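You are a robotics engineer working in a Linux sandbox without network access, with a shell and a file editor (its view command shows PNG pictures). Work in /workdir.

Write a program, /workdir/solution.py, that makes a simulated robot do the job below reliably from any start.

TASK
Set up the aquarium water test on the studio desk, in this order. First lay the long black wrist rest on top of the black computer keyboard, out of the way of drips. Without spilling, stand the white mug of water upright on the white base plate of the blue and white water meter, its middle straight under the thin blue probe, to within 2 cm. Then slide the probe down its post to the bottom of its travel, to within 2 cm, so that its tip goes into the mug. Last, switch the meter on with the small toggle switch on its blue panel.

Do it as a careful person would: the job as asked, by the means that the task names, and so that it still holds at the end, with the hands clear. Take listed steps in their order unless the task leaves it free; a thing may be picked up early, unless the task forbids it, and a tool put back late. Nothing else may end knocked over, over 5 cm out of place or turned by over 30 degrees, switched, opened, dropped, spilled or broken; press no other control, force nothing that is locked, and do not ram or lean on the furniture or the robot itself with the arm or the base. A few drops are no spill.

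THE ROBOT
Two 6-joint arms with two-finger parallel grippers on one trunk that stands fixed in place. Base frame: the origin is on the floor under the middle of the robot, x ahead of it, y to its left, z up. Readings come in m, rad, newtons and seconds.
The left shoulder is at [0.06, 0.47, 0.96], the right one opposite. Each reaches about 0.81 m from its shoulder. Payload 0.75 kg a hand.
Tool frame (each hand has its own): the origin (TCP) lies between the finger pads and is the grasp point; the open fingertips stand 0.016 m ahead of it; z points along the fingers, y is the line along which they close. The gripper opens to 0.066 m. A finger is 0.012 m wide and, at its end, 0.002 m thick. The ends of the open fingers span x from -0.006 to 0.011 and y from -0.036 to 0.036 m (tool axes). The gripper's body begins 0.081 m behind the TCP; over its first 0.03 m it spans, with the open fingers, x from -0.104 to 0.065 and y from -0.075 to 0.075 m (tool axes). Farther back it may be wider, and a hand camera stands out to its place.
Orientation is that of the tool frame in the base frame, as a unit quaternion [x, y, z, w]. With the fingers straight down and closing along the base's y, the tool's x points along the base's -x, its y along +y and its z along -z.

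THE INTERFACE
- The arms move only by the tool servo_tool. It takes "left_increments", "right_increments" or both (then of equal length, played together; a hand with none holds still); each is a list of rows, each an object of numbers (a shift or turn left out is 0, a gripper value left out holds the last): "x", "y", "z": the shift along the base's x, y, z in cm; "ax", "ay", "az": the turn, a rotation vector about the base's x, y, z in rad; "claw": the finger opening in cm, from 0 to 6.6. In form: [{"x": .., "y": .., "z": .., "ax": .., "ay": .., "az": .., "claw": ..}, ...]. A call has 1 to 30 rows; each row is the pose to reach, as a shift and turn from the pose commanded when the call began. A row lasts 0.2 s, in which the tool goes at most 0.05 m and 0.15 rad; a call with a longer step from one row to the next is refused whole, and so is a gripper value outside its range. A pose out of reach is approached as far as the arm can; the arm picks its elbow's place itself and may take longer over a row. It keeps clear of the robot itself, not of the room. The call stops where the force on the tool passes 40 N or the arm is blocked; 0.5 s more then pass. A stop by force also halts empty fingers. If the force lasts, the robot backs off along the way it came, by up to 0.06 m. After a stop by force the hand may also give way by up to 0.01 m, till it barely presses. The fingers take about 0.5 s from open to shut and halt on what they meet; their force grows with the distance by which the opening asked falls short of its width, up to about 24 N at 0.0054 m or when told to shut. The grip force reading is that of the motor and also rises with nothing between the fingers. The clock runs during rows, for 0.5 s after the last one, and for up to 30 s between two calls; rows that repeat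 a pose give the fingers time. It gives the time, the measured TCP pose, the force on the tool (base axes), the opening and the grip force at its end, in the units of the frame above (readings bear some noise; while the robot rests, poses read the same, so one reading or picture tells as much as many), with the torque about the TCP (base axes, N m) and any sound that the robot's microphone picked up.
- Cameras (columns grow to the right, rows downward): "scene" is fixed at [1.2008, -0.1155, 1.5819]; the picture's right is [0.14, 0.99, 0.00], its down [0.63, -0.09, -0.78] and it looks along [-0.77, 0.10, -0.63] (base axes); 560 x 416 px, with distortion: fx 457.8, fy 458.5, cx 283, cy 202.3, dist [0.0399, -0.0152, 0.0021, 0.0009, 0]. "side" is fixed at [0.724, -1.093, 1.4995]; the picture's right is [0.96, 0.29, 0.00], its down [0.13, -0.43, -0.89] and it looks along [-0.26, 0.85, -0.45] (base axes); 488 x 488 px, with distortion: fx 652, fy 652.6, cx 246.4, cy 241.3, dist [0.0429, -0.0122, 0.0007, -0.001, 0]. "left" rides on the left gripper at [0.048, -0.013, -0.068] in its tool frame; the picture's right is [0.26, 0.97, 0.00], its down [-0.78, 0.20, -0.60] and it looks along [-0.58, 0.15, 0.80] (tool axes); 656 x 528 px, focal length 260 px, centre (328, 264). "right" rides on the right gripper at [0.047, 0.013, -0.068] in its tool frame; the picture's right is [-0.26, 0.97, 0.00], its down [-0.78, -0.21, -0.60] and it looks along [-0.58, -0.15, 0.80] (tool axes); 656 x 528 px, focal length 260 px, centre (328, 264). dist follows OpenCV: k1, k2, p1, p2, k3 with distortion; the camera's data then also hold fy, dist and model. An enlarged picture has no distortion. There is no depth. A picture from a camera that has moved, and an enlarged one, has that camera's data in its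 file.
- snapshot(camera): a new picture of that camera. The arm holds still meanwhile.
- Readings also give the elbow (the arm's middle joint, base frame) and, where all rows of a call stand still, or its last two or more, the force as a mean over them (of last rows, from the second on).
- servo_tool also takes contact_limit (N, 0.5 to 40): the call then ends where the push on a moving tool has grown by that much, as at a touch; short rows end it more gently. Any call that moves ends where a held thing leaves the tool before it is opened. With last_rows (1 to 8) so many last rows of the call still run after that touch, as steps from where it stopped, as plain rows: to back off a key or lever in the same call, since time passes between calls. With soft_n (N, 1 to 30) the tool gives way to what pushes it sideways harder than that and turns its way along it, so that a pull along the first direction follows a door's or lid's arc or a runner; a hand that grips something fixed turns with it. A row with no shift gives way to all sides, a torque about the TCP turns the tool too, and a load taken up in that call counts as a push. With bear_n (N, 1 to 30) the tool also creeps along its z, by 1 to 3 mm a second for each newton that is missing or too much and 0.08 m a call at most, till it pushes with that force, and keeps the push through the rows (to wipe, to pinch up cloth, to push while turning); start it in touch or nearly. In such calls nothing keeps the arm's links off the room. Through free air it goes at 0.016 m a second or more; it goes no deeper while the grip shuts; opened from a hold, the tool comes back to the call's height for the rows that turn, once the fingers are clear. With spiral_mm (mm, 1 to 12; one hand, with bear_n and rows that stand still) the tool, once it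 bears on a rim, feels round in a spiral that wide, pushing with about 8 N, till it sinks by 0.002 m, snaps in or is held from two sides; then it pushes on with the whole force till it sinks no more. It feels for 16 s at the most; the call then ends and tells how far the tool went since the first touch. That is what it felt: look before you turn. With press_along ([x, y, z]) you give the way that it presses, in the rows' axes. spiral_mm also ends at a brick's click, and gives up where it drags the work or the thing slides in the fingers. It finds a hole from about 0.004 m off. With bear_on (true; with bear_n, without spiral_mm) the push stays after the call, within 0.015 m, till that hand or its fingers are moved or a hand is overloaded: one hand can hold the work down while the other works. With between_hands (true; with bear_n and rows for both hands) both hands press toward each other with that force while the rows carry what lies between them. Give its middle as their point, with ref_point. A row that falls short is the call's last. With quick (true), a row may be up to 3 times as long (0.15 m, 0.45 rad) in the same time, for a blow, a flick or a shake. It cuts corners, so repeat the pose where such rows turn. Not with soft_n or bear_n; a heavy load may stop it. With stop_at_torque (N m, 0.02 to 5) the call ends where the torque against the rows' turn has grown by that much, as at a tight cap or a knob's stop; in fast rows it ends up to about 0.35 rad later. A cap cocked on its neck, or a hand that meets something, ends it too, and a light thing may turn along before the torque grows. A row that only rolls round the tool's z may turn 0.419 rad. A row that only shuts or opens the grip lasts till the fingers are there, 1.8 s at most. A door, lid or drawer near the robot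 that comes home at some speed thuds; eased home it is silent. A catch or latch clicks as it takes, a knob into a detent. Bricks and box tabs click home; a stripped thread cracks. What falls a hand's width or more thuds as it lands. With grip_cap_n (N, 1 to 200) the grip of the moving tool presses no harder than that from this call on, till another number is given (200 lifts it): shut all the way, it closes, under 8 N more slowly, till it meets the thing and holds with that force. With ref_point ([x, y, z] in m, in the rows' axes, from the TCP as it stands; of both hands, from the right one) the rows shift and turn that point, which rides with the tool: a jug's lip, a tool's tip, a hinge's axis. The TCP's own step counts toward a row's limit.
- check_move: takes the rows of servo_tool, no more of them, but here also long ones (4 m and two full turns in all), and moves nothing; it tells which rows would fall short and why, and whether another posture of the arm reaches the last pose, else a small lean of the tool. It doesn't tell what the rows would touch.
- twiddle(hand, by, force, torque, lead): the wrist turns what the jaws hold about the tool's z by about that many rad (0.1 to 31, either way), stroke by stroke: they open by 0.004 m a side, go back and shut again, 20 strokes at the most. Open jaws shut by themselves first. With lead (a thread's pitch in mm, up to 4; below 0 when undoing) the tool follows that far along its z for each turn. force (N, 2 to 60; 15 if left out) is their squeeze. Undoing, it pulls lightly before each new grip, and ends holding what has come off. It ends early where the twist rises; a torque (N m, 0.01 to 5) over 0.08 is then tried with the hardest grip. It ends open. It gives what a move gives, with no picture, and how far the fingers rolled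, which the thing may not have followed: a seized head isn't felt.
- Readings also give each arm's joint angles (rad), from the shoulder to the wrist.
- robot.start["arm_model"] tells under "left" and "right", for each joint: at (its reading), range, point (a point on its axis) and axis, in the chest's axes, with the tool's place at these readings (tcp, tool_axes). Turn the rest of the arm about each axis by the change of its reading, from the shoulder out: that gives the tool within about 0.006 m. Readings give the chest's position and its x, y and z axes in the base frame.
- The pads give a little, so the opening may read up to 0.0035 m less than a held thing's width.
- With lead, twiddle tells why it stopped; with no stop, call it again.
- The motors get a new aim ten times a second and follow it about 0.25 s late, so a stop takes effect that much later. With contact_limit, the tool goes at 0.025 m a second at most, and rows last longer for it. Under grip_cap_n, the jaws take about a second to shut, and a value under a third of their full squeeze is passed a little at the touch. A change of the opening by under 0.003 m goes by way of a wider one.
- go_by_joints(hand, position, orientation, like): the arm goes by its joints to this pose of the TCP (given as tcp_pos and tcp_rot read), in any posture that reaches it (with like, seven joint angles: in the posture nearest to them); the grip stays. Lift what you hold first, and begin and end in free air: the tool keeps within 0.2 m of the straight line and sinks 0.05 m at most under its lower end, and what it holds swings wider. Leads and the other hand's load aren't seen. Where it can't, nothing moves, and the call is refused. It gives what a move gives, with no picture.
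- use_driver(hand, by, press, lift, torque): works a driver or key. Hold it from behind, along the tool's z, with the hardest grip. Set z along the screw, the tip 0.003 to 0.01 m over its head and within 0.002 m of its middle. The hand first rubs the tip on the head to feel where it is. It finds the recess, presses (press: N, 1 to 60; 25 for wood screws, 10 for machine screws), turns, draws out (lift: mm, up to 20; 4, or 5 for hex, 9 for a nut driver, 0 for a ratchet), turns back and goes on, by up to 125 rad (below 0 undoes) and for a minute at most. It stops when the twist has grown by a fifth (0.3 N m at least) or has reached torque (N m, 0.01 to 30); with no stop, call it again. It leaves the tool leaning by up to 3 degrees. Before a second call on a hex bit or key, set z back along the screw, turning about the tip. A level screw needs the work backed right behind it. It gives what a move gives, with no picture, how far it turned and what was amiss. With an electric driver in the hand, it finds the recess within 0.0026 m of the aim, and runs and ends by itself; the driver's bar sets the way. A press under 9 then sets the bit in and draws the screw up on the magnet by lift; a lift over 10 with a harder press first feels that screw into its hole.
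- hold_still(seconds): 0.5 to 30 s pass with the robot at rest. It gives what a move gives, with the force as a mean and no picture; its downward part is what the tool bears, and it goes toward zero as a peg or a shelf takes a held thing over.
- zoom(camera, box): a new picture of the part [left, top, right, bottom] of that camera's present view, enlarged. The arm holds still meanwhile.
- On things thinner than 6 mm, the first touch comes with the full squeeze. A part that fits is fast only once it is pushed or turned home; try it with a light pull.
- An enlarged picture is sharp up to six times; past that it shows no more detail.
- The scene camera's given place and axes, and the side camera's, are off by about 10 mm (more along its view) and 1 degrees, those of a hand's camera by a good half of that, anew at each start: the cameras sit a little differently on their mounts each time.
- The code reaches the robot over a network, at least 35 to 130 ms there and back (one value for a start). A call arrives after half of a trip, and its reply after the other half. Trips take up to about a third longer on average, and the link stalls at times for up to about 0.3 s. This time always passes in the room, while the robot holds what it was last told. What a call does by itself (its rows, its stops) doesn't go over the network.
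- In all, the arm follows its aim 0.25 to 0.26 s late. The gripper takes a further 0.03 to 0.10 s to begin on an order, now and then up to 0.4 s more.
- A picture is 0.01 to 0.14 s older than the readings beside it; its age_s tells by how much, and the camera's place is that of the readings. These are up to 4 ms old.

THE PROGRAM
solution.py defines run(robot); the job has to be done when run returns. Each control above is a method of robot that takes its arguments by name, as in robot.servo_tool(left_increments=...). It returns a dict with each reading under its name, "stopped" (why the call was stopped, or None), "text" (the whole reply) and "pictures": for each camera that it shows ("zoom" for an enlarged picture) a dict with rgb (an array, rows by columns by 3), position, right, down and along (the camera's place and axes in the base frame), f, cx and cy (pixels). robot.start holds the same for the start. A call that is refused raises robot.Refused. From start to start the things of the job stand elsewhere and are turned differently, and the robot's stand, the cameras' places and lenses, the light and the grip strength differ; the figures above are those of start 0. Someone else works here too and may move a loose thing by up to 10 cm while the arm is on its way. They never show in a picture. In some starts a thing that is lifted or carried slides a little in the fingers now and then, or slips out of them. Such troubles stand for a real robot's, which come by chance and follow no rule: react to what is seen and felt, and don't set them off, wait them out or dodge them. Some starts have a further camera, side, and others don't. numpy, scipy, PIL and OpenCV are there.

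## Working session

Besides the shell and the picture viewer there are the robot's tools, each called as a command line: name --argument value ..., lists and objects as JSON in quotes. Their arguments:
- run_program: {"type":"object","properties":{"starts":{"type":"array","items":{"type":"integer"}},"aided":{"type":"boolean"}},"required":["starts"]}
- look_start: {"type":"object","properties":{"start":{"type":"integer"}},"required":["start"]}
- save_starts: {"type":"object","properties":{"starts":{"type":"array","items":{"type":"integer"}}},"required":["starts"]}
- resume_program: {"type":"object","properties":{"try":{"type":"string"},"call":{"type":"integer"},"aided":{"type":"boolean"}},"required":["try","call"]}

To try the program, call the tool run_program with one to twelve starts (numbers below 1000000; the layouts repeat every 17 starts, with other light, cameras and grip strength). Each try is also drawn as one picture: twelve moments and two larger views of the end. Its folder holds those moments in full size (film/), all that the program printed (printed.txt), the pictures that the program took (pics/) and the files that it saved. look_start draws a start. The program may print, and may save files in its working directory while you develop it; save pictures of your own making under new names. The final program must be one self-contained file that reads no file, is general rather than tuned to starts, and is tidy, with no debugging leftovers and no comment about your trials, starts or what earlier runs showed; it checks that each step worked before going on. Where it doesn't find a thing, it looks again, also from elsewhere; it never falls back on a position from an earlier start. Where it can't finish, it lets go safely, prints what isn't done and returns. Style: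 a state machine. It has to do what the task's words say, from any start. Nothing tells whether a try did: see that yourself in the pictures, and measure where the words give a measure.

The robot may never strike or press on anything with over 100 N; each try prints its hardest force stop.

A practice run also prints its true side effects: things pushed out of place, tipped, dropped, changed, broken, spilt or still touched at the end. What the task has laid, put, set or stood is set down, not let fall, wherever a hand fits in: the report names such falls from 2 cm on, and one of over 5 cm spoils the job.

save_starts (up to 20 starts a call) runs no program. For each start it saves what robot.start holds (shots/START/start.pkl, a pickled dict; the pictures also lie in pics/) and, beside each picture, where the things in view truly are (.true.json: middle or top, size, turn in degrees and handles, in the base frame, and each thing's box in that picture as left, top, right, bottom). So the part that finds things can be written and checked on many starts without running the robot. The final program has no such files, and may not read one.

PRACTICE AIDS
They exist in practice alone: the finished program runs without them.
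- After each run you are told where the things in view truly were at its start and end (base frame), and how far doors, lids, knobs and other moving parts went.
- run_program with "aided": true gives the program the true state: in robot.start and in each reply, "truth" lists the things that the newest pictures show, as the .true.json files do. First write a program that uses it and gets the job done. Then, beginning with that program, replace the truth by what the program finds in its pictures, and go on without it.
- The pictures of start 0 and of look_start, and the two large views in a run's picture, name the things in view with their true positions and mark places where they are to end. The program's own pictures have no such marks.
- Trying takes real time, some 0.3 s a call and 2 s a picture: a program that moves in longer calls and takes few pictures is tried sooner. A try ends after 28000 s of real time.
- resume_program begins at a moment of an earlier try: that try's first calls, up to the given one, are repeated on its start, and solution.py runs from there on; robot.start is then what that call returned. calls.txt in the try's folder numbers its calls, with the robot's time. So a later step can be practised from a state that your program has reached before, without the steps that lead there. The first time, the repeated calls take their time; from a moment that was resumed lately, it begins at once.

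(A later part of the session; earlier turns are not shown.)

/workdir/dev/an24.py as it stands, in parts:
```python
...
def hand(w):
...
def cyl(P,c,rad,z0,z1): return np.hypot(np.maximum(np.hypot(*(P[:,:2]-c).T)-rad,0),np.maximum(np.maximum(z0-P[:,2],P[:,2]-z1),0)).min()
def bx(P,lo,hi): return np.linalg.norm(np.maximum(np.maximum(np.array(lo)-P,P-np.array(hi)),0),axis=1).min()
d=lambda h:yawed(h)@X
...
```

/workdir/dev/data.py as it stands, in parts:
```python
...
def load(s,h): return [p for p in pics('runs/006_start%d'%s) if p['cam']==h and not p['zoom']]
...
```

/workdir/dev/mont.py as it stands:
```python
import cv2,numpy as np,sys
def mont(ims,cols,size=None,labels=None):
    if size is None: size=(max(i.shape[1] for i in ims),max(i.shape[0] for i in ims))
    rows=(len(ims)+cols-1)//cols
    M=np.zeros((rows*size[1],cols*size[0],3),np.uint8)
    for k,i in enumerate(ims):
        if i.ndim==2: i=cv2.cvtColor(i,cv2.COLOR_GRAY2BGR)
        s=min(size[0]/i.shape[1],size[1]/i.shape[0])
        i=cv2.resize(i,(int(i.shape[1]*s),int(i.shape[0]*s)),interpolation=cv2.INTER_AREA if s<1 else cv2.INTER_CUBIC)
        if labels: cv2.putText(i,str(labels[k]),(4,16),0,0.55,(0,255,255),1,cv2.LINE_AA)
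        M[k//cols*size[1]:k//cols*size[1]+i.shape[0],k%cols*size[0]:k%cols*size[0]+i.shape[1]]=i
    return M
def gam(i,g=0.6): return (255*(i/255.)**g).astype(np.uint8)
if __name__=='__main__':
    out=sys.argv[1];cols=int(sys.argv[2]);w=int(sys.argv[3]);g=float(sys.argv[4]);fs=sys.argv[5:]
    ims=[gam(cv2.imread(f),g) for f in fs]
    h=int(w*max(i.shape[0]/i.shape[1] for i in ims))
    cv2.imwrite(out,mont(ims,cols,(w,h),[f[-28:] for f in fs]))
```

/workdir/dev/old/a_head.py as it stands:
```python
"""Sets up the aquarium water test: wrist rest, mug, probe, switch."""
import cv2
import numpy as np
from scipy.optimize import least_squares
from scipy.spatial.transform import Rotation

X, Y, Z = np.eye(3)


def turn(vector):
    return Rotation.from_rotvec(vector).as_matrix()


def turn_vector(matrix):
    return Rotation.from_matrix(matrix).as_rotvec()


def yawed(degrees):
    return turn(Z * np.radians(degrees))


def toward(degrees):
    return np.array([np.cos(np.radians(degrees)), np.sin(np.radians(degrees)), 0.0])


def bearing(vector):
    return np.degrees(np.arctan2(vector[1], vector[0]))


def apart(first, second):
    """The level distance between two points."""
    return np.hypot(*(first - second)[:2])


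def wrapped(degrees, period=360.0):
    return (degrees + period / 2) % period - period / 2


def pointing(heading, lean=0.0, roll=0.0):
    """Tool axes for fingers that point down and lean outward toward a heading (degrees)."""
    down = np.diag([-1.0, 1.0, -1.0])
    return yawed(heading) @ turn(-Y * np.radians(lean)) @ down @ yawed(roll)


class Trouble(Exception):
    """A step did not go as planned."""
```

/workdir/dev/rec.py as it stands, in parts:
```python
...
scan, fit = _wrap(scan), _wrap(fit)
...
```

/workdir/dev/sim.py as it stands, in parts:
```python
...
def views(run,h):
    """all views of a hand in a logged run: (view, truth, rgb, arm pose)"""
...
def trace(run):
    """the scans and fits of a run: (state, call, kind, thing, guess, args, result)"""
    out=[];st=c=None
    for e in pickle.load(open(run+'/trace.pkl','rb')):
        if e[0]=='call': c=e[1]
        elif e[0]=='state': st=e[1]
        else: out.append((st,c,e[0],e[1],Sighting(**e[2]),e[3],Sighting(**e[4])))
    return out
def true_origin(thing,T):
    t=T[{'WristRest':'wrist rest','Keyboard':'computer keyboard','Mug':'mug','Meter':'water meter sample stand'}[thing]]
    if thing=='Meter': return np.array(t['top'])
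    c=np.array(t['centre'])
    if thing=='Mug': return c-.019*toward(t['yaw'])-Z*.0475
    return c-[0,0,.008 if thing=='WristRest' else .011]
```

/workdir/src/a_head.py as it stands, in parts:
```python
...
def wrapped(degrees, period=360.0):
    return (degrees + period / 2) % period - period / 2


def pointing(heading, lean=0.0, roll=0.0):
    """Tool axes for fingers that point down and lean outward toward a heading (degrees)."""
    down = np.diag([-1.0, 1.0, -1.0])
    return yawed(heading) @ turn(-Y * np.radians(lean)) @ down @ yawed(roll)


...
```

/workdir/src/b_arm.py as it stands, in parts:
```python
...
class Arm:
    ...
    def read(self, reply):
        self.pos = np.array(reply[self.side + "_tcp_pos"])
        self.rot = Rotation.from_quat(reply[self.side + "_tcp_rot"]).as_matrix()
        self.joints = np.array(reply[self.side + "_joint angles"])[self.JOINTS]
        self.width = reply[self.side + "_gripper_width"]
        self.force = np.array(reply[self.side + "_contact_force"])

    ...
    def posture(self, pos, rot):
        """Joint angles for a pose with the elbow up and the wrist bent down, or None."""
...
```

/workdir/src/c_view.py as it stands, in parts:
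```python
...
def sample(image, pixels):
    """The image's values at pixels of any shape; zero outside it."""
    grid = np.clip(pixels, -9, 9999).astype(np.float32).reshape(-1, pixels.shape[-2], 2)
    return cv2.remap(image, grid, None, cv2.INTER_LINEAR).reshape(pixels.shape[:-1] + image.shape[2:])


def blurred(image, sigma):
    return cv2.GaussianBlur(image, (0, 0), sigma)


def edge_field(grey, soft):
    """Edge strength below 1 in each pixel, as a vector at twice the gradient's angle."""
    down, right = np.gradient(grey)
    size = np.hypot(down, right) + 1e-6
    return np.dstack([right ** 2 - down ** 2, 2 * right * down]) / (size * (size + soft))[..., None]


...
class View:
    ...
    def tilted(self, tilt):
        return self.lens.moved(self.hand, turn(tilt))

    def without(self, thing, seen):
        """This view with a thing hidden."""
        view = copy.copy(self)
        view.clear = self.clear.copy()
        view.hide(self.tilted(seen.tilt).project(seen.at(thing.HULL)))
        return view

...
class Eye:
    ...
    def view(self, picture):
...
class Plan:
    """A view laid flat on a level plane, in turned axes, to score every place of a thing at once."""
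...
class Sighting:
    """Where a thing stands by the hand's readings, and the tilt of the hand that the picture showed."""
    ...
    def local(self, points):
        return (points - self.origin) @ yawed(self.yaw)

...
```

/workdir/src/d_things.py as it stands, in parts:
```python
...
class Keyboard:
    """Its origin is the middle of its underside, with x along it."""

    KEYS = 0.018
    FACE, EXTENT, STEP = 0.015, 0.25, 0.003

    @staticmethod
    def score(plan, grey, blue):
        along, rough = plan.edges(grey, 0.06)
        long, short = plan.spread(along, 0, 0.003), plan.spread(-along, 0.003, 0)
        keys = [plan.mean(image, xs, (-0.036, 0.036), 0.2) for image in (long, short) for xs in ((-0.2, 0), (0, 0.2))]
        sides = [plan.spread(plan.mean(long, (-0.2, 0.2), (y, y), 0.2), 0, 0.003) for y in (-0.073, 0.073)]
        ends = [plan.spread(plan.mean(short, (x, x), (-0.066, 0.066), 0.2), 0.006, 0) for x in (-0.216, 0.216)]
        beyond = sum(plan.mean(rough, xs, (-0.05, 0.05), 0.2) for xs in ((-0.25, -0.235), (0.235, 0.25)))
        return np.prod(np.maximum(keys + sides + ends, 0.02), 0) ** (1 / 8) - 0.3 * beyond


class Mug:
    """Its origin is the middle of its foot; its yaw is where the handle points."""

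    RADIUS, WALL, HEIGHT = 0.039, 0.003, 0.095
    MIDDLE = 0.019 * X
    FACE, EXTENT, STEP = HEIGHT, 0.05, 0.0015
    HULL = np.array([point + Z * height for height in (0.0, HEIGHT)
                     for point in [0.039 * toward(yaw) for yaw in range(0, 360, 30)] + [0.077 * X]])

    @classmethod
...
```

```bash
cd /workdir; cat > dev/an31.py <<'E'
from sim import *
for run in ['runs/009_start8']+['runs/010_start%d'%s for s in(6,3,16,11)]:
    L=pickle.load(open(run+'/log.pkl','rb'));print(run)
    keys={}
    for i,(n,k,rep) in enumerate(L[:30]):
        for t in rep.get('truth',[]):
            if t['name'].startswith('computer keyboard '): keys.setdefault(t['name'][18:],[]).append((i,t['centre'],t['now']))
    print({k:(v[0][1],[(i,n) for i,c,n in v if abs(n)>1e-4]) for k,v in keys.items()})
    V={v.call:v for v in views(run,'left')}
    for st,c,k,th,g,a,r in trace(run):
        if th=='Keyboard' or (th=='WristRest' and k=='fit'):
            t=V[c].truth['computer keyboard' if th=='Keyboard' else 'wrist rest'];print('  ',st,c,th[:2],'yaw err %.0f'%wrapped(r.yaw-t['yaw'],180),np.degrees(r.tilt[:2]).round(1),t['foot_top_z'] if th!='Keyboard' else '',end=';')
    print()
E
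python3 dev/an31.py
```

```text
runs/009_start8
{'space bar key': ([0.569, 0.396, 0.806], []), 'r key': ([0.633, 0.45, 0.806], [(23, 0.0003), (24, 0.0004), (25, 0.0004)]), 's key': ([0.611, 0.488, 0.806], [(23, 0.0002)]), 'z key': ([0.589, 0.504, 0.806], []), 'e key': ([0.633, 0.471, 0.806], [(23, 0.0003), (24, 0.0002), (25, 0.0002)])}
   find_keyboard 4 Ke yaw err 1 [0. 0.] ;   find_keyboard 6 Ke yaw err 1 [0. 0.] ;   grasp_rest 8 Wr yaw err 3 [ 0.7 -2.5] [0.79, 0.806];   grasp_rest 11 Wr yaw err 3 [ 0.5 -2.7] [0.79, 0.806];   grasp_rest 15 Wr yaw err 3 [ 0.8 -2.8] [0.79, 0.806];   grasp_rest 18 Wr yaw err 3 [ 0.8 -2.7] [0.79, 0.806];   lay_rest 22 Ke yaw err 3 [ 0.8 -2.7] ;   lay_rest 22 Ke yaw err 1 [ 0.8 -2.7] ;   check_rest 27 Wr yaw err 2 [ 0.4 -3. ] [0.804, 0.825];   check_rest 27 Ke yaw err 1 [ 0.4 -3. ] ;
runs/010_start6
{'r key': ([0.518, 0.279, 0.806], [(24, 0.0004), (25, 0.0004), (26, 0.0004), (27, 0.0004)]), 'e key': ([0.517, 0.258, 0.806], [(24, 0.0002), (25, 0.0002), (26, 0.0002), (27, 0.0002)]), 's key': ([0.537, 0.24, 0.806], []), 'space bar key': ([0.587, 0.328, 0.806], []), 'z key': ([0.558, 0.221, 0.806], [])}
   find_keyboard 4 Ke yaw err -1 [0. 0.] ;   find_keyboard 6 Ke yaw err -1 [0. 0.] ;   grasp_rest 9 Wr yaw err -2 [-0.  -0.3] [0.79, 0.806];   grasp_rest 13 Wr yaw err -2 [-0.4 -2. ] [0.79, 0.806];   grasp_rest 15 Wr yaw err -2 [-0.7 -2.6] [0.79, 0.806];   grasp_rest 18 Wr yaw err -2 [-0.6 -2.3] [0.79, 0.806];   lay_rest 22 Ke yaw err -1 [-0.6 -2.3] ;   lay_rest 22 Ke yaw err -3 [-0.6 -2.3] ;   check_rest 27 Wr yaw err -1 [-2.7 -1. ] [0.804, 0.825];   check_rest 27 Ke yaw err -1 [-2.7 -1. ] ;
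runs/010_start3
{'space bar key': ([0.519, 0.446, 0.806], []), 'r key': ([0.583, 0.499, 0.806], [(26, 0.0003), (27, 0.0003)]), 'e key': ([0.583, 0.521, 0.806], [])}
   find_keyboard 4 Ke yaw err 1 [0. 0.] ;   find_keyboard 6 Ke yaw err -5 [0. 0.] ;   grasp_rest 9 Wr yaw err 4 [ 3.2 -2.3] [0.79, 0.806];   grasp_rest 13 Wr yaw err 4 [ 3.6 -2.7] [0.79, 0.806];   grasp_rest 17 Wr yaw err 4 [ 3.5 -2.7] [0.79, 0.806];   grasp_rest 20 Wr yaw err 4 [ 3.4 -2.3] [0.79, 0.806];   lay_rest 24 Ke yaw err -1 [ 3.4 -2.3] ;   lay_rest 24 Ke yaw err -3 [ 3.4 -2.3] ;   check_rest 29 Wr yaw err 2 [ 2.5 -2.9] [0.804, 0.825];   check_rest 29 Ke yaw err 3 [ 2.5 -2.9] ;
runs/010_start16
{'space bar key': ([0.519, 0.396, 0.806], []), 'z key': ([0.539, 0.504, 0.806], []), 'r key': ([0.583, 0.45, 0.806], [(21, 0.0013), (22, 0.0004), (23, 0.0004)]), 'e key': ([0.583, 0.471, 0.806], [(21, 0.0014), (22, 0.0002), (23, 0.0002)]), 's key': ([0.561, 0.488, 0.806], [(21, 0.0014)])}
   find_keyboard 4 Ke yaw err -3 [0. 0.] ;   find_keyboard 6 Ke yaw err -5 [0. 0.] ;   grasp_rest 9 Wr yaw err -3 [-0.9 -0.8] [0.79, 0.806];   grasp_rest 11 Wr yaw err -4 [-0.6 -1.3] [0.79, 0.806];   grasp_rest 13 Wr yaw err -4 [-0.2 -1.3] [0.79, 0.806];   grasp_rest 16 Wr yaw err -4 [ 0.1 -1.2] [0.79, 0.806];   lay_rest 20 Ke yaw err -3 [ 0.1 -1.2] ;   lay_rest 20 Ke yaw err 1 [ 0.1 -1.2] ;   check_rest 25 Wr yaw err -3 [-1.4 -1.4] [0.804, 0.825];   check_rest 25 Ke yaw err -3 [-1.4 -1.4] ;
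runs/010_start11
{'space bar key': ([0.519, 0.396, 0.806], []), 'z key': ([0.539, 0.504, 0.806], []), 'r key': ([0.583, 0.45, 0.806], [(21, 0.0004), (22, 0.0004), (23, 0.0004)]), 'e key': ([0.583, 0.471, 0.806], [(21, 0.0005), (22, 0.0002), (23, 0.0002)]), 's key': ([0.561, 0.488, 0.806], [(21, 0.0008)])}
   find_keyboard 4 Ke yaw err 1 [0. 0.] ;   find_keyboard 6 Ke yaw err 1 [0. 0.] ;   grasp_rest 8 Wr yaw err 1 [ 0.1 -2.2] [0.79, 0.806];   grasp_rest 11 Wr yaw err 1 [ 0.3 -2.6] [0.79, 0.806];   grasp_rest 13 Wr yaw err 1 [ 0.4 -2.4] [0.79, 0.806];   grasp_rest 16 Wr yaw err 1 [ 0.6 -2.4] [0.79, 0.806];   lay_rest 20 Ke yaw err -1 [ 0.6 -2.4] ;   lay_rest 20 Ke yaw err -5 [ 0.6 -2.4] ;   check_rest 25 Wr yaw err 1 [-0.4 -2. ] [0.804, 0.825];   check_rest 25 Ke yaw err 1 [-0.4 -2. ] ;
```

```bash
cd /workdir; python3 - <<'E'
import sys; sys.path.insert(0,'dev')
from sim import *
ims=[]
for run,cs in(('runs/010_start3',(4,6,29)),('runs/010_start16',(4,6,25))):
    V={v.call:v for v in views(run,'left')}
    ims+=[gam(V[c].rgb[...,::-1],.55) for c in cs]
cv2.imwrite('dev/m1.png',mont(ims,3))
E
```

```text
(no output)
```

View /workdir/dev/m1.png

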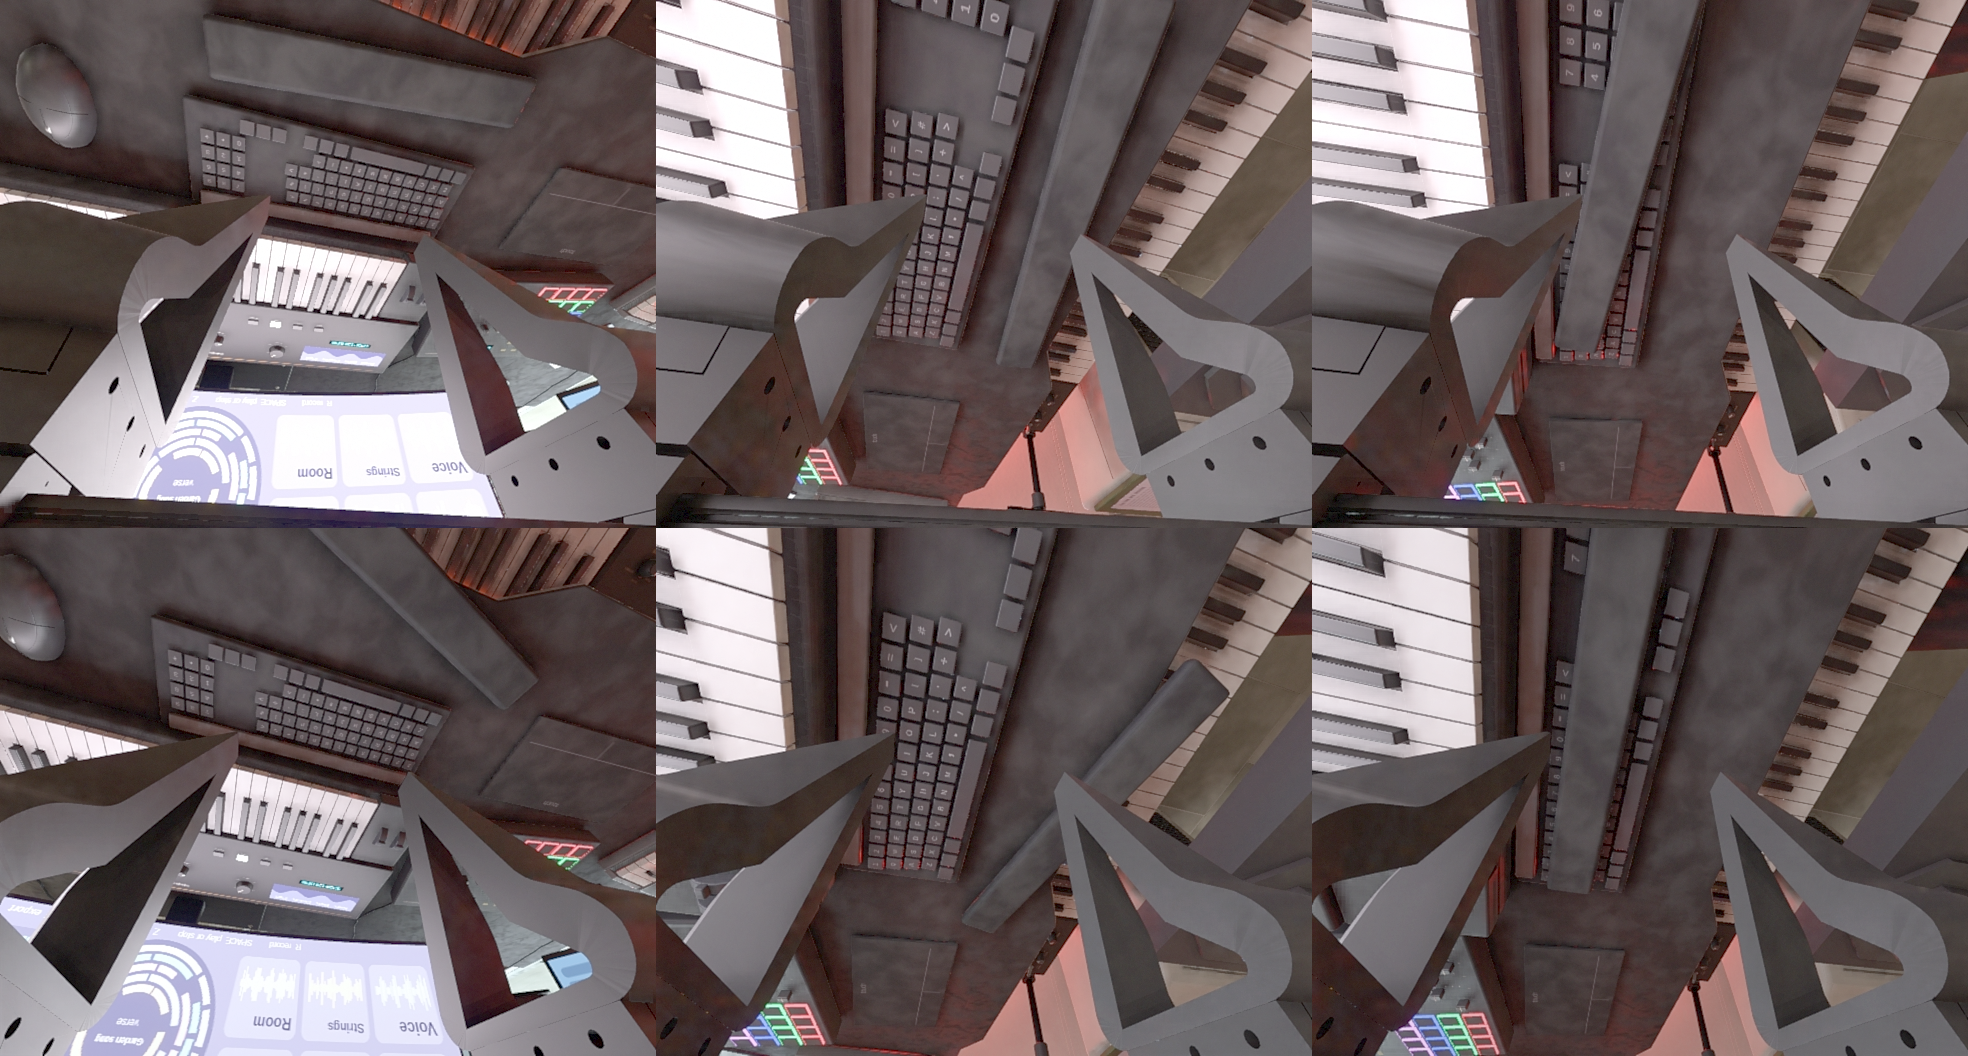

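```bash
cd /workdir; cat > dev/an32.py <<'E'
from sim import *
def walk(run,states,hand,name):
    L=pickle.load(open(run+'/log.pkl','rb'));T={};st=None
    for e in pickle.load(open(run+'/trace.pkl','rb')):
        if e[0]=='state': st=e[1]
        if e[0]=='call':
            n,k,rep=L[e[1]]
            for t in rep.get('truth',[]): T[t['name']]=t
            if st in states and n!='snapshot':
                t=T[name];print('  ',st,e[1],np.array(rep[hand+'_tcp_pos']),rep[hand+'_gripper_width'],rep[hand+'_contact_force'],t['centre'],t['yaw'],t['tilt'],t['foot_top_z'])
if __name__=='__main__':
  for run in ['runs/009_start8']+['runs/010_start%d'%s for s in(6,16,11)]:
    print(run);walk(run,('lay_rest',),'left','wrist rest')
  walk('runs/010_start6',('carry_mug','slide_mug'),'right','mug')
  for run in ['runs/009_start8']+['runs/010_start%d'%s for s in(6,3,16,11)]:
    V={v.call:v for v in views(run,'right')}
    print([(st[:5],round(g.yaw),V[c].truth['mug']['yaw'],V[c].truth['mug']['tilt']) for st,c,k,th,g,a,r in trace(run) if th=='Mug' and k=='fit' and g.yaw])
E
python3 dev/an32.py
```

```text
runs/009_start8
   lay_rest 20 [0.5083 0.3327 0.8502] 0.0594 [-1.6, -0.7, -11.1] [0.508, 0.331, 0.837] -89.0 1 [0.827, 0.847]
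   lay_rest 21 [0.6197 0.3222 0.8517] 0.0594 [-29.9, 4.1, -2.4] [0.619, 0.321, 0.838] -90.0 0 [0.83, 0.846]
   lay_rest 23 [0.6201 0.324  0.8296] 0.0594 [-2.8, -1.3, 4.1] [0.62, 0.322, 0.816] -91.0 0 [0.807, 0.824]
   lay_rest 24 [0.6199 0.3248 0.8277] 0.0662 [-28.1, 5.4, 0.1] [0.62, 0.322, 0.815] -91.0 1 [0.804, 0.825]
   lay_rest 25 [0.6237 0.3299 0.8657] 0.0662 [-1.5, -1.1, -7.9] [0.62, 0.322, 0.815] -91.0 1 [0.804, 0.825]
runs/010_start6
   lay_rest 20 [0.3571 0.4055 0.852 ] 0.0595 [1.1, -1.0, -12.5] [0.358, 0.401, 0.842] 95.0 0 [0.834, 0.85]
   lay_rest 21 [0.5272 0.4131 0.8449] 0.0595 [-17.5, 0.0, -0.7] [0.528, 0.409, 0.835] 88.0 0 [0.825, 0.844]
   lay_rest 23 [0.5284 0.4137 0.8248] 0.0595 [-1.8, -0.3, 5.4] [0.529, 0.409, 0.815] 88.0 1 [0.804, 0.825]
   lay_rest 24 [0.5284 0.4137 0.8244] 0.0663 [8.8, -0.8, 1.4] [0.529, 0.409, 0.814] 88.0 1 [0.804, 0.825]
   lay_rest 25 [0.5344 0.4216 0.8634] 0.0663 [-1.4, -1.0, -9.8] [0.529, 0.409, 0.814] 88.0 1 [0.804, 0.825]
runs/010_start16
   lay_rest 18 [0.3875 0.4275 0.8531] 0.0593 [0.0, 0.2, -12.2] [0.386, 0.424, 0.843] -107.0 0 [0.835, 0.851]
   lay_rest 19 [0.5699 0.3237 0.8414] 0.0593 [-20.7, 5.5, -1.8] [0.57, 0.319, 0.832] -91.0 0 [0.823, 0.84]
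   lay_rest 21 [0.5706 0.3219 0.8254] 0.0593 [4.5, -1.7, 5.2] [0.571, 0.318, 0.816] -90.0 0 [0.807, 0.825]
   lay_rest 22 [0.5705 0.3219 0.8249] 0.066 [0.0, -1.3, 4.4] [0.571, 0.318, 0.814] -90.0 1 [0.804, 0.825]
   lay_rest 23 [0.5745 0.3282 0.8624] 0.066 [0.9, -1.5, -8.6] [0.571, 0.318, 0.814] -90.0 1 [0.804, 0.825]
runs/010_start11
   lay_rest 18 [0.4568 0.3317 0.8516] 0.0594 [-2.2, -0.6, -11.0] [0.457, 0.329, 0.839] -89.0 1 [0.829, 0.848]
   lay_rest 19 [0.5694 0.3211 0.8504] 0.0594 [-25.4, 5.2, -1.1] [0.569, 0.318, 0.837] -89.0 0 [0.828, 0.846]
   lay_rest 21 [0.5685 0.3199 0.8301] 0.0594 [7.4, -1.9, 5.9] [0.569, 0.317, 0.817] -89.0 1 [0.807, 0.826]
   lay_rest 22 [0.5683 0.3204 0.8295] 0.0661 [3.3, -0.5, 0.2] [0.568, 0.317, 0.814] -89.0 1 [0.804, 0.825]
   lay_rest 23 [0.5718 0.3263 0.8682] 0.0661 [-4.3, 0.4, -8.2] [0.568, 0.317, 0.814] -89.0 1 [0.804, 0.825]
   carry_mug 47 [ 0.3822 -0.1051  0.8881] 0.0064 [1.5, -0.8, -15.1] [0.396, -0.156, 0.852] -90.0 4 [0.8, 0.904]
   carry_mug 48 [ 0.4188 -0.137   0.8991] 0.0063 [-11.5, -15.8, -4.2] [0.391, -0.181, 0.864] -140.0 6 [0.81, 0.918]
   carry_mug 50 [ 0.4952 -0.1812  0.8922] 0.0063 [-13.9, -11.6, -4.0] [0.466, -0.224, 0.856] -141.0 5 [0.803, 0.91]
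   carry_mug 52 [ 0.4976 -0.1764  0.8871] 0.0061 [-12.6, -11.2, 0.4] [0.469, -0.22, 0.851] -140.0 6 [0.798, 0.905]
   carry_mug 53 [ 0.4983 -0.1731  0.8858] 0.0056 [10.9, 13.6, 13.3] [0.471, -0.218, 0.852] -138.0 6 [0.8, 0.904]
   carry_mug 54 [ 0.4978 -0.1765  0.8797] 0.0296 [2.9, 3.3, 5.4] [0.474, -0.22, 0.849] -132.0 0 [0.802, 0.897]
   carry_mug 55 [ 0.4803 -0.1653  0.9257] 0.0299 [-0.4, -1.9, -8.6] [0.474, -0.22, 0.849] -132.0 0 [0.802, 0.897]
   slide_mug 58 [ 0.4244 -0.1581  0.9396] 0.0398 [0.6, -0.7, 4.1] [0.474, -0.22, 0.849] -132.0 0 [0.802, 0.897]
   slide_mug 59 [ 0.432  -0.1619  0.8344] 0.0398 [0.9, 2.9, 4.7] [0.474, -0.22, 0.849] -132.0 0 [0.802, 0.897]
   slide_mug 60 [ 0.4364 -0.1589  0.8346] 0.0398 [-10.2, -12.4, 1.6] [0.474, -0.22, 0.849] -132.0 0 [0.802, 0.897]
   slide_mug 61 [ 0.4334 -0.1612  0.8314] 0.0398 [11.5, 15.2, -5.8] [0.474, -0.22, 0.849] -132.0 0 [0.802, 0.897]
   slide_mug 62 [ 0.4852 -0.2004  0.836 ] 0.0399 [-9.5, -6.7, 3.7] [0.513, -0.245, 0.849] -133.0 0 [0.802, 0.897]
   slide_mug 63 [ 0.4657 -0.1862  0.8747] 0.0397 [-0.6, -1.1, -8.4] [0.513, -0.245, 0.849] -133.0 0 [0.802, 0.897]
   slide_mug 81 [ 0.4993 -0.1596  0.9368] 0.0398 [-20.2, -20.6, -4.3] [0.513, -0.245, 0.849] -133.0 0 [0.802, 0.897]
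   slide_mug 82 [ 0.502  -0.1706  0.8286] 0.0398 [3.6, 3.9, 5.3] [0.513, -0.245, 0.849] -133.0 0 [0.802, 0.897]
   slide_mug 83 [ 0.5061 -0.1684  0.8322] 0.0398 [-21.8, -20.6, 1.6] [0.513, -0.245, 0.849] -133.0 0 [0.802, 0.897]
   slide_mug 84 [ 0.5045 -0.1678  0.83  ] 0.0398 [-3.5, -3.5, -4.6] [0.513, -0.245, 0.849] -133.0 0 [0.802, 0.897]
   slide_mug 85 [ 0.5083 -0.1872  0.8272] 0.0399 [21.6, 22.3, -4.7] [0.512, -0.248, 0.849] -135.0 0 [0.802, 0.897]
   slide_mug 86 [ 0.5032 -0.1626  0.872 ] 0.0398 [-21.1, -23.2, -1.1] [0.512, -0.248, 0.849] -135.0 0 [0.802, 0.897]
[('grasp', 0, -90.0, 0), ('grasp', -84, -90.0, 0), ('grasp', -78, -90.0, 0), ('check', -84, -90.0, 0), ('grasp', 1, -90.0, 0), ('grasp', -84, -90.0, 0), ('grasp', -78, -90.0, 0), ('check', -84, -90.0, 0), ('grasp', 0, -90.0, 0), ('grasp', -87, -90.0, 0), ('grasp', -94, -90.0, 0), ('grasp', -98, -82.0, 1), ('carry', -148, -131.0, 3), ('carry', -148, -131.0, 2), ('check', -147, -131.0, 0), ('check', -152, -134.0, 0)]
[('grasp', 0, -90.0, 0), ('grasp', -93, -90.0, 0), ('grasp', -93, -90.0, 0), ('grasp', -93, -92.0, 1), ('carry', -144, -140.0, 6), ('carry', -145, -141.0, 5), ('check', -144, -132.0, 0), ('check', -144, -133.0, 0), ('check', -144, -133.0, 0), ('check', -143, -133.0, 0), ('check', -143, -135.0, 0)]
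[('grasp', 0, -90.0, 0), ('grasp', -90, -90.0, 0), ('grasp', -90, -90.0, 0), ('grasp', -91, -87.0, 1), ('carry', -141, -138.0, 3), ('carry', -142, -138.0, 3), ('check', -141, -136.0, 0), ('check', -144, -131.0, 0)]
[('grasp', 0, -90.0, 0), ('grasp', -87, -90.0, 0), ('grasp', -87, -90.0, 0), ('grasp', -87, -87.0, 1), ('carry', -139, -140.0, 3), ('carry', -140, -140.0, 1), ('check', -139, -140.0, 0), ('check', -141, -151.0, 0)]
[('grasp', 0, -90.0, 0), ('grasp', -90, -90.0, 0), ('grasp', -90, -90.0, 0), ('grasp', -90, -90.0, 1), ('carry', -140, -139.0, 4), ('carry', -140, -139.0, 2), ('check', -139, -133.0, 0), ('check', -139, -137.0, 0)]
```

```bash
cd /workdir; cat > dev/an33.py <<'E'
from an24 import *
tip=np.array([.008,0,.018])
for S in((.52,-.296),(.52,-.196),(.57,-.296),(.57,-.196),(.45,-.3),(.6,-.16)):
  for lean in(35,):
    o=str(S)
    for h in range(-100,41,10):
        R=pointing(h,lean,180);G=np.r_[S,.802]+[.007,.006,.02]-.0335*d(h)-R@tip
        js=[a.posture(p,R) for p in(G,G-.03*d(h),G-.04*d(h)+Z*.11)]
        o+=' %d:%s'%(h,''.join('-' if j is None else '+' for j in js))
    print(o)
for h in range(-100,41,10):
    R=pointing(h,35,180);G=np.array([.007,.006,.02])-.0335*d(h)-R@tip;o=[]
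    for q in(G,G-.03*d(h),G-.04*d(h)+Z*.11):
        P=q+hand(.04)@R.T;hp=np.linspace(.039,.077,9)[:,None]*d(-138)[:2]+[.007,.006]
        o+=[[round(1e3*x) for x in(min(cyl(P,[0,0],.005,.112,.24),bx(P,(-.018,-.01,.23),(.095,.01,.268)),cyl(P,[.083,0],.007,0,.27)),bx(P,(-.06,-.17,0),(.09,-.06,.04)),min(cyl(P,q,.007,.02,.08) for q in hp),bx(P,(-.03,.165,-.012),(.09,.235,.03)))]]
    j=a.posture(G+[.52,-.246,.802],R);print(h,o,None if j is None else j.round(2))
E
python3 dev/an33.py
```

```text
(0.52, -0.296) -100:--- -90:++- -80:+++ -70:+++ -60:+++ -50:+++ -40:+++ -30:+++ -20:+++ -10:+++ 0:+++ 10:+++ 20:++- 30:+++ 40:+++
(0.52, -0.196) -100:--- -90:--- -80:--- -70:+-- -60:+++ -50:+++ -40:+++ -30:+++ -20:+++ -10:+++ 0:+++ 10:+++ 20:+++ 30:-+- 40:+++
(0.57, -0.296) -100:--- -90:--- -80:+-- -70:+++ -60:+++ -50:+++ -40:+++ -30:+++ -20:+++ -10:+++ 0:+++ 10:+++ 20:-+- 30:+++ 40:+++
(0.57, -0.196) -100:--- -90:--- -80:--- -70:--- -60:--- -50:+++ -40:+++ -30:+++ -20:+++ -10:+++ 0:+++ 10:+++ 20:+++ 30:++- 40:+++
(0.45, -0.3) -100:+++ -90:+++ -80:+++ -70:+++ -60:+++ -50:+++ -40:+++ -30:+++ -20:+++ -10:+++ 0:+++ 10:+++ 20:+++ 30:+++ 40:+++
(0.6, -0.16) -100:--- -90:--- -80:--- -70:--- -60:--- -50:--- -40:++- -30:+++ -20:+++ -10:+++ 0:+++ 10:+++ 20:+++ 30:--- 40:+++
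-100 [[37, 96, 58, 7], [67, 125, 88, 7], [69, 163, 110, 117]] None
-90 [[36, 100, 54, 7], [66, 130, 83, 7], [71, 167, 106, 117]] None
-80 [[35, 96, 49, 7], [65, 125, 78, 7], [67, 163, 102, 117]] [ 0.73  1.08  0.66 -0.52  1.73 -1.01]
-70 [[33, 90, 44, 7], [63, 119, 73, 14], [63, 157, 97, 118]] [ 0.75  0.94  0.94 -0.56  1.53 -1.07]
-60 [[32, 85, 38, 30], [62, 110, 67, 33], [59, 150, 92, 121]] [ 0.77  0.83  1.16 -0.61  1.36 -1.13]
-50 [[30, 78, 32, 55], [60, 101, 61, 36], [56, 142, 87, 124]] [ 0.78  0.74  1.35 -0.66  1.2  -1.2 ]
-40 [[28, 69, 26, 58], [58, 89, 54, 45], [53, 133, 81, 130]] [ 0.78  0.65  1.51 -0.72  1.05 -1.27]
-30 [[27, 58, 20, 65], [57, 76, 47, 63], [51, 123, 76, 139]] [ 0.77  0.57  1.65 -0.79  0.89 -1.35]
-20 [[25, 48, 11, 79], [55, 62, 39, 84], [50, 114, 70, 149]] [ 0.74  0.51  1.78 -0.86  0.74 -1.43]
-10 [[24, 37, 2, 95], [54, 47, 29, 103], [50, 105, 63, 161]] [ 0.7   0.45  1.89 -0.92  0.59 -1.53]
0 [[23, 26, 0, 110], [53, 33, 18, 119], [50, 97, 55, 173]] [ 0.65  0.4   1.98 -0.98  0.43 -1.66]
10 [[22, 12, 0, 122], [52, 19, 5, 136], [48, 91, 49, 185]] [ 0.58  0.37  2.04 -0.96  0.28 -1.86]
20 [[21, 1, 0, 134], [51, 4, 0, 153], [46, 87, 45, 196]] [ 0.51  0.35  2.07 -0.67  0.15 -2.35]
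30 [[21, 0, 1, 147], [51, 0, 0, 169], [45, 85, 45, 207]] [0.43 0.35 2.07 0.47 0.12 2.6 ]
40 [[21, 0, 12, 161], [51, 0, 11, 185], [46, 85, 46, 218]] [0.35 0.36 2.05 0.94 0.25 1.93]
```

```bash
cd /workdir; python3 - <<'E'
p='src/d_things.py';s=open(p).read()
s=s.replace("KEYS = 0.018","KEYS = 0.021")
s=s.replace('''0) ** (1 / 8) - 0.3 * beyond
''','''0) ** (1 / 8) - 0.3 * beyond

    @classmethod
    def find(cls, view, guess, radius, yaw_range):
        """Like scan, with the yaw taken from the edges of the keys."""
        seen = scan(view, cls, guess, radius, yaw_range)
        plan = Plan(view, view.tilted(seen.tilt), seen.origin + Z * cls.FACE, seen.yaw, 0.21, 0.0015)
        field = edge_field(blurred(sample(view.grey, plan.pixels), 1.0), 0.06) @ [1, 1j]
        keys = (np.abs(seen.local(plan.points)[..., 1]) < 0.06) & (cv2.erode(plan.clear, np.ones((5, 5))) > 0)
        seen.yaw -= np.degrees(np.angle(np.sum(field[keys] ** 2))) / 4
        return scan(view, cls, seen, 0.03)
''')
open(p,'w').write(s)
E
cat > dev/an34.py <<'E'
from sim import *
for run in ['runs/009_start8']+['runs/010_start%d'%s for s in(6,3,16,11)]:
    V={v.call:v for v in views(run,'left')};tr=trace(run);R=[r for st,c,k,th,g,a,r in tr if st=='grasp_rest' and k=='fit'][2]
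    o=run[5:]+' e%.0f'%wrapped(R.yaw-V[2].truth['wrist rest']['yaw'],180)
    for st,c in dict.fromkeys((st,c) for st,c,k,th,g,a,r in tr if th=='Keyboard'):
        v=V[c];t=v.truth['wrist rest'];rest=scan(v,WristRest,Sighting(true_origin('WristRest',v.truth),t['yaw']%180,R.tilt),.03,6)
        K=true_origin('Keyboard',v.truth);ky=v.truth['computer keyboard']['yaw']%180
        k=Keyboard.find(v.without(WristRest,rest),Sighting(K,ky,R.tilt),.05,8);o+=' | %s %.2f %s %.1f'%(st[:5],k.score,(1e3*(k.origin-K)[:2]).round(),k.yaw-ky)
    print(o)
E
python3 dev/an34.py
```

```text
009_start8 e3 | find_ 0.26 [ 6. 14.] 0.9 | find_ 0.22 [4. 5.] 1.8 | lay_r 0.16 [ 4. -1.] 2.7 | check 0.18 [ 2. 23.] 1.8
010_start6 e-2 | find_ 0.30 [11. 16.] -0.6 | find_ 0.26 [1. 5.] -1.1 | lay_r 0.19 [ 5. 53.] -0.4 | check 0.21 [8. 8.] -1.2
010_start3 e4 | find_ 0.26 [-5. 17.] 0.9 | find_ 0.22 [-2.  7.] 3.1 | lay_r 0.16 [ 0. 11.] 3.2 | check 0.22 [-5.  8.] 1.6
010_start16 e-4 | find_ 0.27 [ 2. 14.] -2.6 | find_ 0.24 [1. 2.] -2.9 | lay_r 0.08 [-26. -60.] 44.5 | check 0.19 [ 8. 23.] -3.1
010_start11 e1 | find_ 0.26 [ 1. 17.] 0.7 | find_ 0.24 [1. 5.] 1.2 | lay_r 0.14 [-0. 20.] 0.9 | check 0.19 [ 0. 23.] 1.9
```

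```bash
cd /workdir && ls && wc -l src/*.py && cat src/a_head.py src/b_arm.py
```

```text
dev
pics
runs
shots
solution.py
src
start0
   58 src/a_head.py
  169 src/b_arm.py
  267 src/c_view.py
  178 src/d_things.py
  365 src/e_job.py
 1037 total
"""Sets up the aquarium water test: wrist rest, mug, probe, switch."""
import contextlib
import copy
import itertools
from collections import Counter

import cv2
import numpy as np
from scipy.optimize import least_squares
from scipy.spatial.transform import Rotation

X, Y, Z = np.eye(3)
OPEN = 0.066


def turn(vector):
    return Rotation.from_rotvec(vector).as_matrix()


def turn_vector(matrix):
    return Rotation.from_matrix(matrix).as_rotvec()


def yawed(degrees):
    return turn(Z * np.radians(degrees))


def toward(degrees):
    return np.array([np.cos(np.radians(degrees)), np.sin(np.radians(degrees)), 0.0])


def bearing(vector):
    return np.degrees(np.arctan2(vector[1], vector[0]))


def apart(first, second):
    """The level distance between two points."""
    return np.hypot(*(first - second)[:2])


def wrapped(degrees, period=360.0):
    return (degrees + period / 2) % period - period / 2


def pointing(heading, lean=0.0, roll=0.0):
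    """Tool axes for fingers that point down and lean outward toward a heading (degrees)."""
    down = np.diag([-1.0, 1.0, -1.0])
    return yawed(heading) @ turn(-Y * np.radians(lean)) @ down @ yawed(roll)


class Trouble(Exception):
    """A step did not go as planned."""



def require(holds, otherwise):
    if not holds:
        raise Trouble(otherwise)

# ---------------------------------------------------------------- arms

class Arm:
    """Moves one arm by its readings and makes up for the dead band of its joints."""

    JOINTS = [0, 1, 3, 4, 5, 6]
    DEAD_BAND = np.array([0.003, 0.018, 0.009, 0.003, 0.005, 0.003])
    ROW_TIME = 0.2

    def __init__(self, robot, side):
        self.robot, self.side = robot, side
        model = robot.start["arm_model"][side]
        chest = np.array(robot.start["chest position"])
        chest_axes = np.array(robot.start["chest axes"]).T
        self.home = np.array(model["at"])[self.JOINTS]
        self.range = np.array(model["range"])[self.JOINTS]
        self.points = np.array(model["point"])[self.JOINTS] @ chest_axes.T + chest
        self.axes = np.array(model["axis"])[self.JOINTS] @ chest_axes.T
        self.home_pos = chest_axes @ model["tcp"] + chest
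        self.home_rot = turn(turn_vector(chest_axes @ np.array(model["tool_axes"]).T))
        self.slack = np.zeros(6)
        self.read(robot.start)

    def read(self, reply):
        self.pos = np.array(reply[self.side + "_tcp_pos"])
        self.rot = Rotation.from_quat(reply[self.side + "_tcp_rot"]).as_matrix()
        self.joints = np.array(reply[self.side + "_joint angles"])[self.JOINTS]
        self.width = reply[self.side + "_gripper_width"]
        self.force = np.array(reply[self.side + "_contact_force"])

    def forward(self, joints):
        """The tool's position, axes and Jacobian at these joint angles."""
        rot, shift, points, axes = np.eye(3), np.zeros(3), [], []
        for point, axis, step in zip(self.points, self.axes, turn(self.axes * (joints - self.home)[:, None])):
            points.append(rot @ point + shift)
            axes.append(rot @ axis)
            shift = shift + rot @ (point - step @ point)
            rot = rot @ step
        pos = rot @ self.home_pos + shift
        return pos, rot @ self.home_rot, np.vstack([np.cross(axes, pos - np.array(points)).T, np.transpose(axes)])

    def solve(self, pos, rot, seed):
        """Joint angles near the seed for a pose, or None if it is out of reach."""
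        joints = np.array(seed, float)
        for _ in range(60):
            at, axes, jacobian = self.forward(joints)
            miss = np.r_[pos - at, turn_vector(rot @ axes.T)]
            if np.abs(miss).max() < 2e-5:
                inside = (joints > self.range[:, 0] + 0.03) & (joints < self.range[:, 1] - 0.03)
                return joints if inside.all() and joints[2] > 0.3 else None
            step = np.linalg.solve(jacobian.T @ jacobian + 1e-6 * np.eye(6), jacobian.T @ miss)
            joints += step / max(1.0, np.abs(step).max() / 0.3)
        return None

    def posture(self, pos, rot):
        """Joint angles for a pose with the elbow up and the wrist bent down, or None."""
        hand = self.solve(pos, rot, self.home)
        if hand is not None and hand[4] > 0:
            return hand
        for roll in (-2.0, 2.0, -1.0, 1.0):
            hand = self.solve(pos, rot, np.r_[self.home[0], 0.4, 1.5, 0.0, 1.2, roll])
            if hand is not None and hand[4] > 0:
                return hand
        return None

    def comfortable(self, pos, rot):
        """The tool's axes, leaned outward no more than is needed to keep the elbow bent at this place."""
        across = toward(bearing(pos - self.points[0]) - 90)
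        for lean in range(0, 41, 2):
            leaned = turn(across * np.radians(lean)) @ rot
            joints = self.posture(pos, leaned)
            if joints is not None and joints[2] > 0.6:
                return leaned
        return rot

    def reachable(self, pos, rot):
        """The position, drawn toward the shoulder by up to 2 cm if the elbow would be too straight there."""
        for shift in np.arange(0, 0.021, 0.004):
            drawn = pos + shift * toward(bearing(self.points[0] - pos))
            joints = self.posture(drawn, rot)
            if joints is not None and joints[2] > 0.45:
                break
        return drawn

    def line(self, pos, rot=None, speed=0.12, claw=None):
        """Goes straight to a pose, starting and ending gently."""
        start, start_rot, _ = self.forward(self.joints)
        shift = pos - self.pos
        twist = np.zeros(3) if rot is None else turn_vector(rot @ self.rot.T)
        time = max(np.linalg.norm(shift), 0.25 * np.linalg.norm(twist)) / speed
        path = [self.joints]
        for share in self.eased(time):
            path.append(self.solve(start + share * shift, turn(share * twist) @ start_rot, path[-1]))
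            if path[-1] is None:
                raise Trouble(f"the {self.side} hand cannot reach {np.round(pos, 3)}")
        self.play(path[1:], claw)

    def swing(self, pos, rot):
        """Goes to a pose joint by joint, for large turns of the wrist in free air."""
        goal = self.posture(pos, rot)
        if goal is None:
            raise Trouble(f"the {self.side} hand cannot reach {np.round(pos, 3)}")
        way = goal - self.joints
        time = max(np.abs(way).max() / 0.5, np.linalg.norm(pos - self.pos) / 0.15)
        self.play([self.joints + share * way for share in self.eased(time)], OPEN)

    def settle(self, pos, rot, within=0.001, speed=0.12, claw=None):
        """Like line, and then corrects what is left."""
        for _ in range(3):
            self.line(pos, rot, speed, claw)
            if np.linalg.norm(pos - self.pos) < within:
                break

    def lower(self, floor):
        """Lowers what the hand holds until it stands on something, at most to the height of floor."""
        while self.pos[2] > floor + 0.002:
            before = self.pos[2]
            self.line(self.pos - Z * min(0.007, before - floor + 0.002), speed=0.03)
            if before - self.pos[2] < 0.002:
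                break

    def withdraw(self, distance=0.05):
        """Draws the hand back along its fingers."""
        pos = self.pos - distance * self.rot[:, 2]
        self.line(pos, self.comfortable(pos, self.rot), speed=0.06)

    def eased(self, time):
        rows = max(2, int(np.ceil(time / self.ROW_TIME)) + 1)
        share = np.arange(1, rows + 1) / rows
        return share - 0.7 * np.sin(2 * np.pi * share) / (2 * np.pi)

    def play(self, path, claw):
        """Follows a path of joint angles, each joint aimed ahead by its dead band."""
        start, held, slack = self.joints, self.joints, self.slack
        aims = [start + slack]
        for joints in path:
            moves = np.abs(joints - held) > 0.0012
            slack = np.where(moves, np.sign(joints - held) * self.DEAD_BAND, slack)
            held = np.where(moves, joints, held)
            aims.append(joints + slack)
        poses = [self.forward(aims[0])[:2]]
        for before, aim in zip(aims, aims[1:]):
            pos, rot, _ = self.forward(aim)
            parts = int(max(np.linalg.norm(pos - poses[-1][0]) / 0.045,
                            np.linalg.norm(turn_vector(rot @ poses[-1][1].T)) / 0.135)) + 1
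            poses += [self.forward(before + (aim - before) * (k + 1) / parts)[:2] for k in range(parts)]
        poses.append(poses[-1])
        for first in range(0, len(poses) - 1, 30):
            pos, rot = poses[first]
            rows = [dict(zip(("x", "y", "z", "ax", "ay", "az"),
                             np.r_[100 * (p - pos), turn_vector(r @ rot.T)].tolist()))
                    for p, r in poses[first + 1:first + 31]]
            self.send(rows, claw)
        followed = (self.joints - start) * np.sign(slack) > 0.002
        self.slack = np.where(followed, slack, np.clip(aims[-1] - self.joints, -self.DEAD_BAND, self.DEAD_BAND))

    def send(self, rows, claw):
        if claw is not None:
            rows = [dict(row, claw=round(100 * claw, 3)) for row in rows]
        reply = self.robot.servo_tool(**{self.side + "_increments": rows})
        self.read(reply)
        if reply["stopped"]:
            self.slack = np.zeros(6)
            raise Trouble(f"the {self.side} hand was stopped ({reply['stopped']})")

    def grip(self, width):
        """Sets the opening of the fingers and waits for them."""
        self.send([{"x": 0.0}] * 5, width)
```

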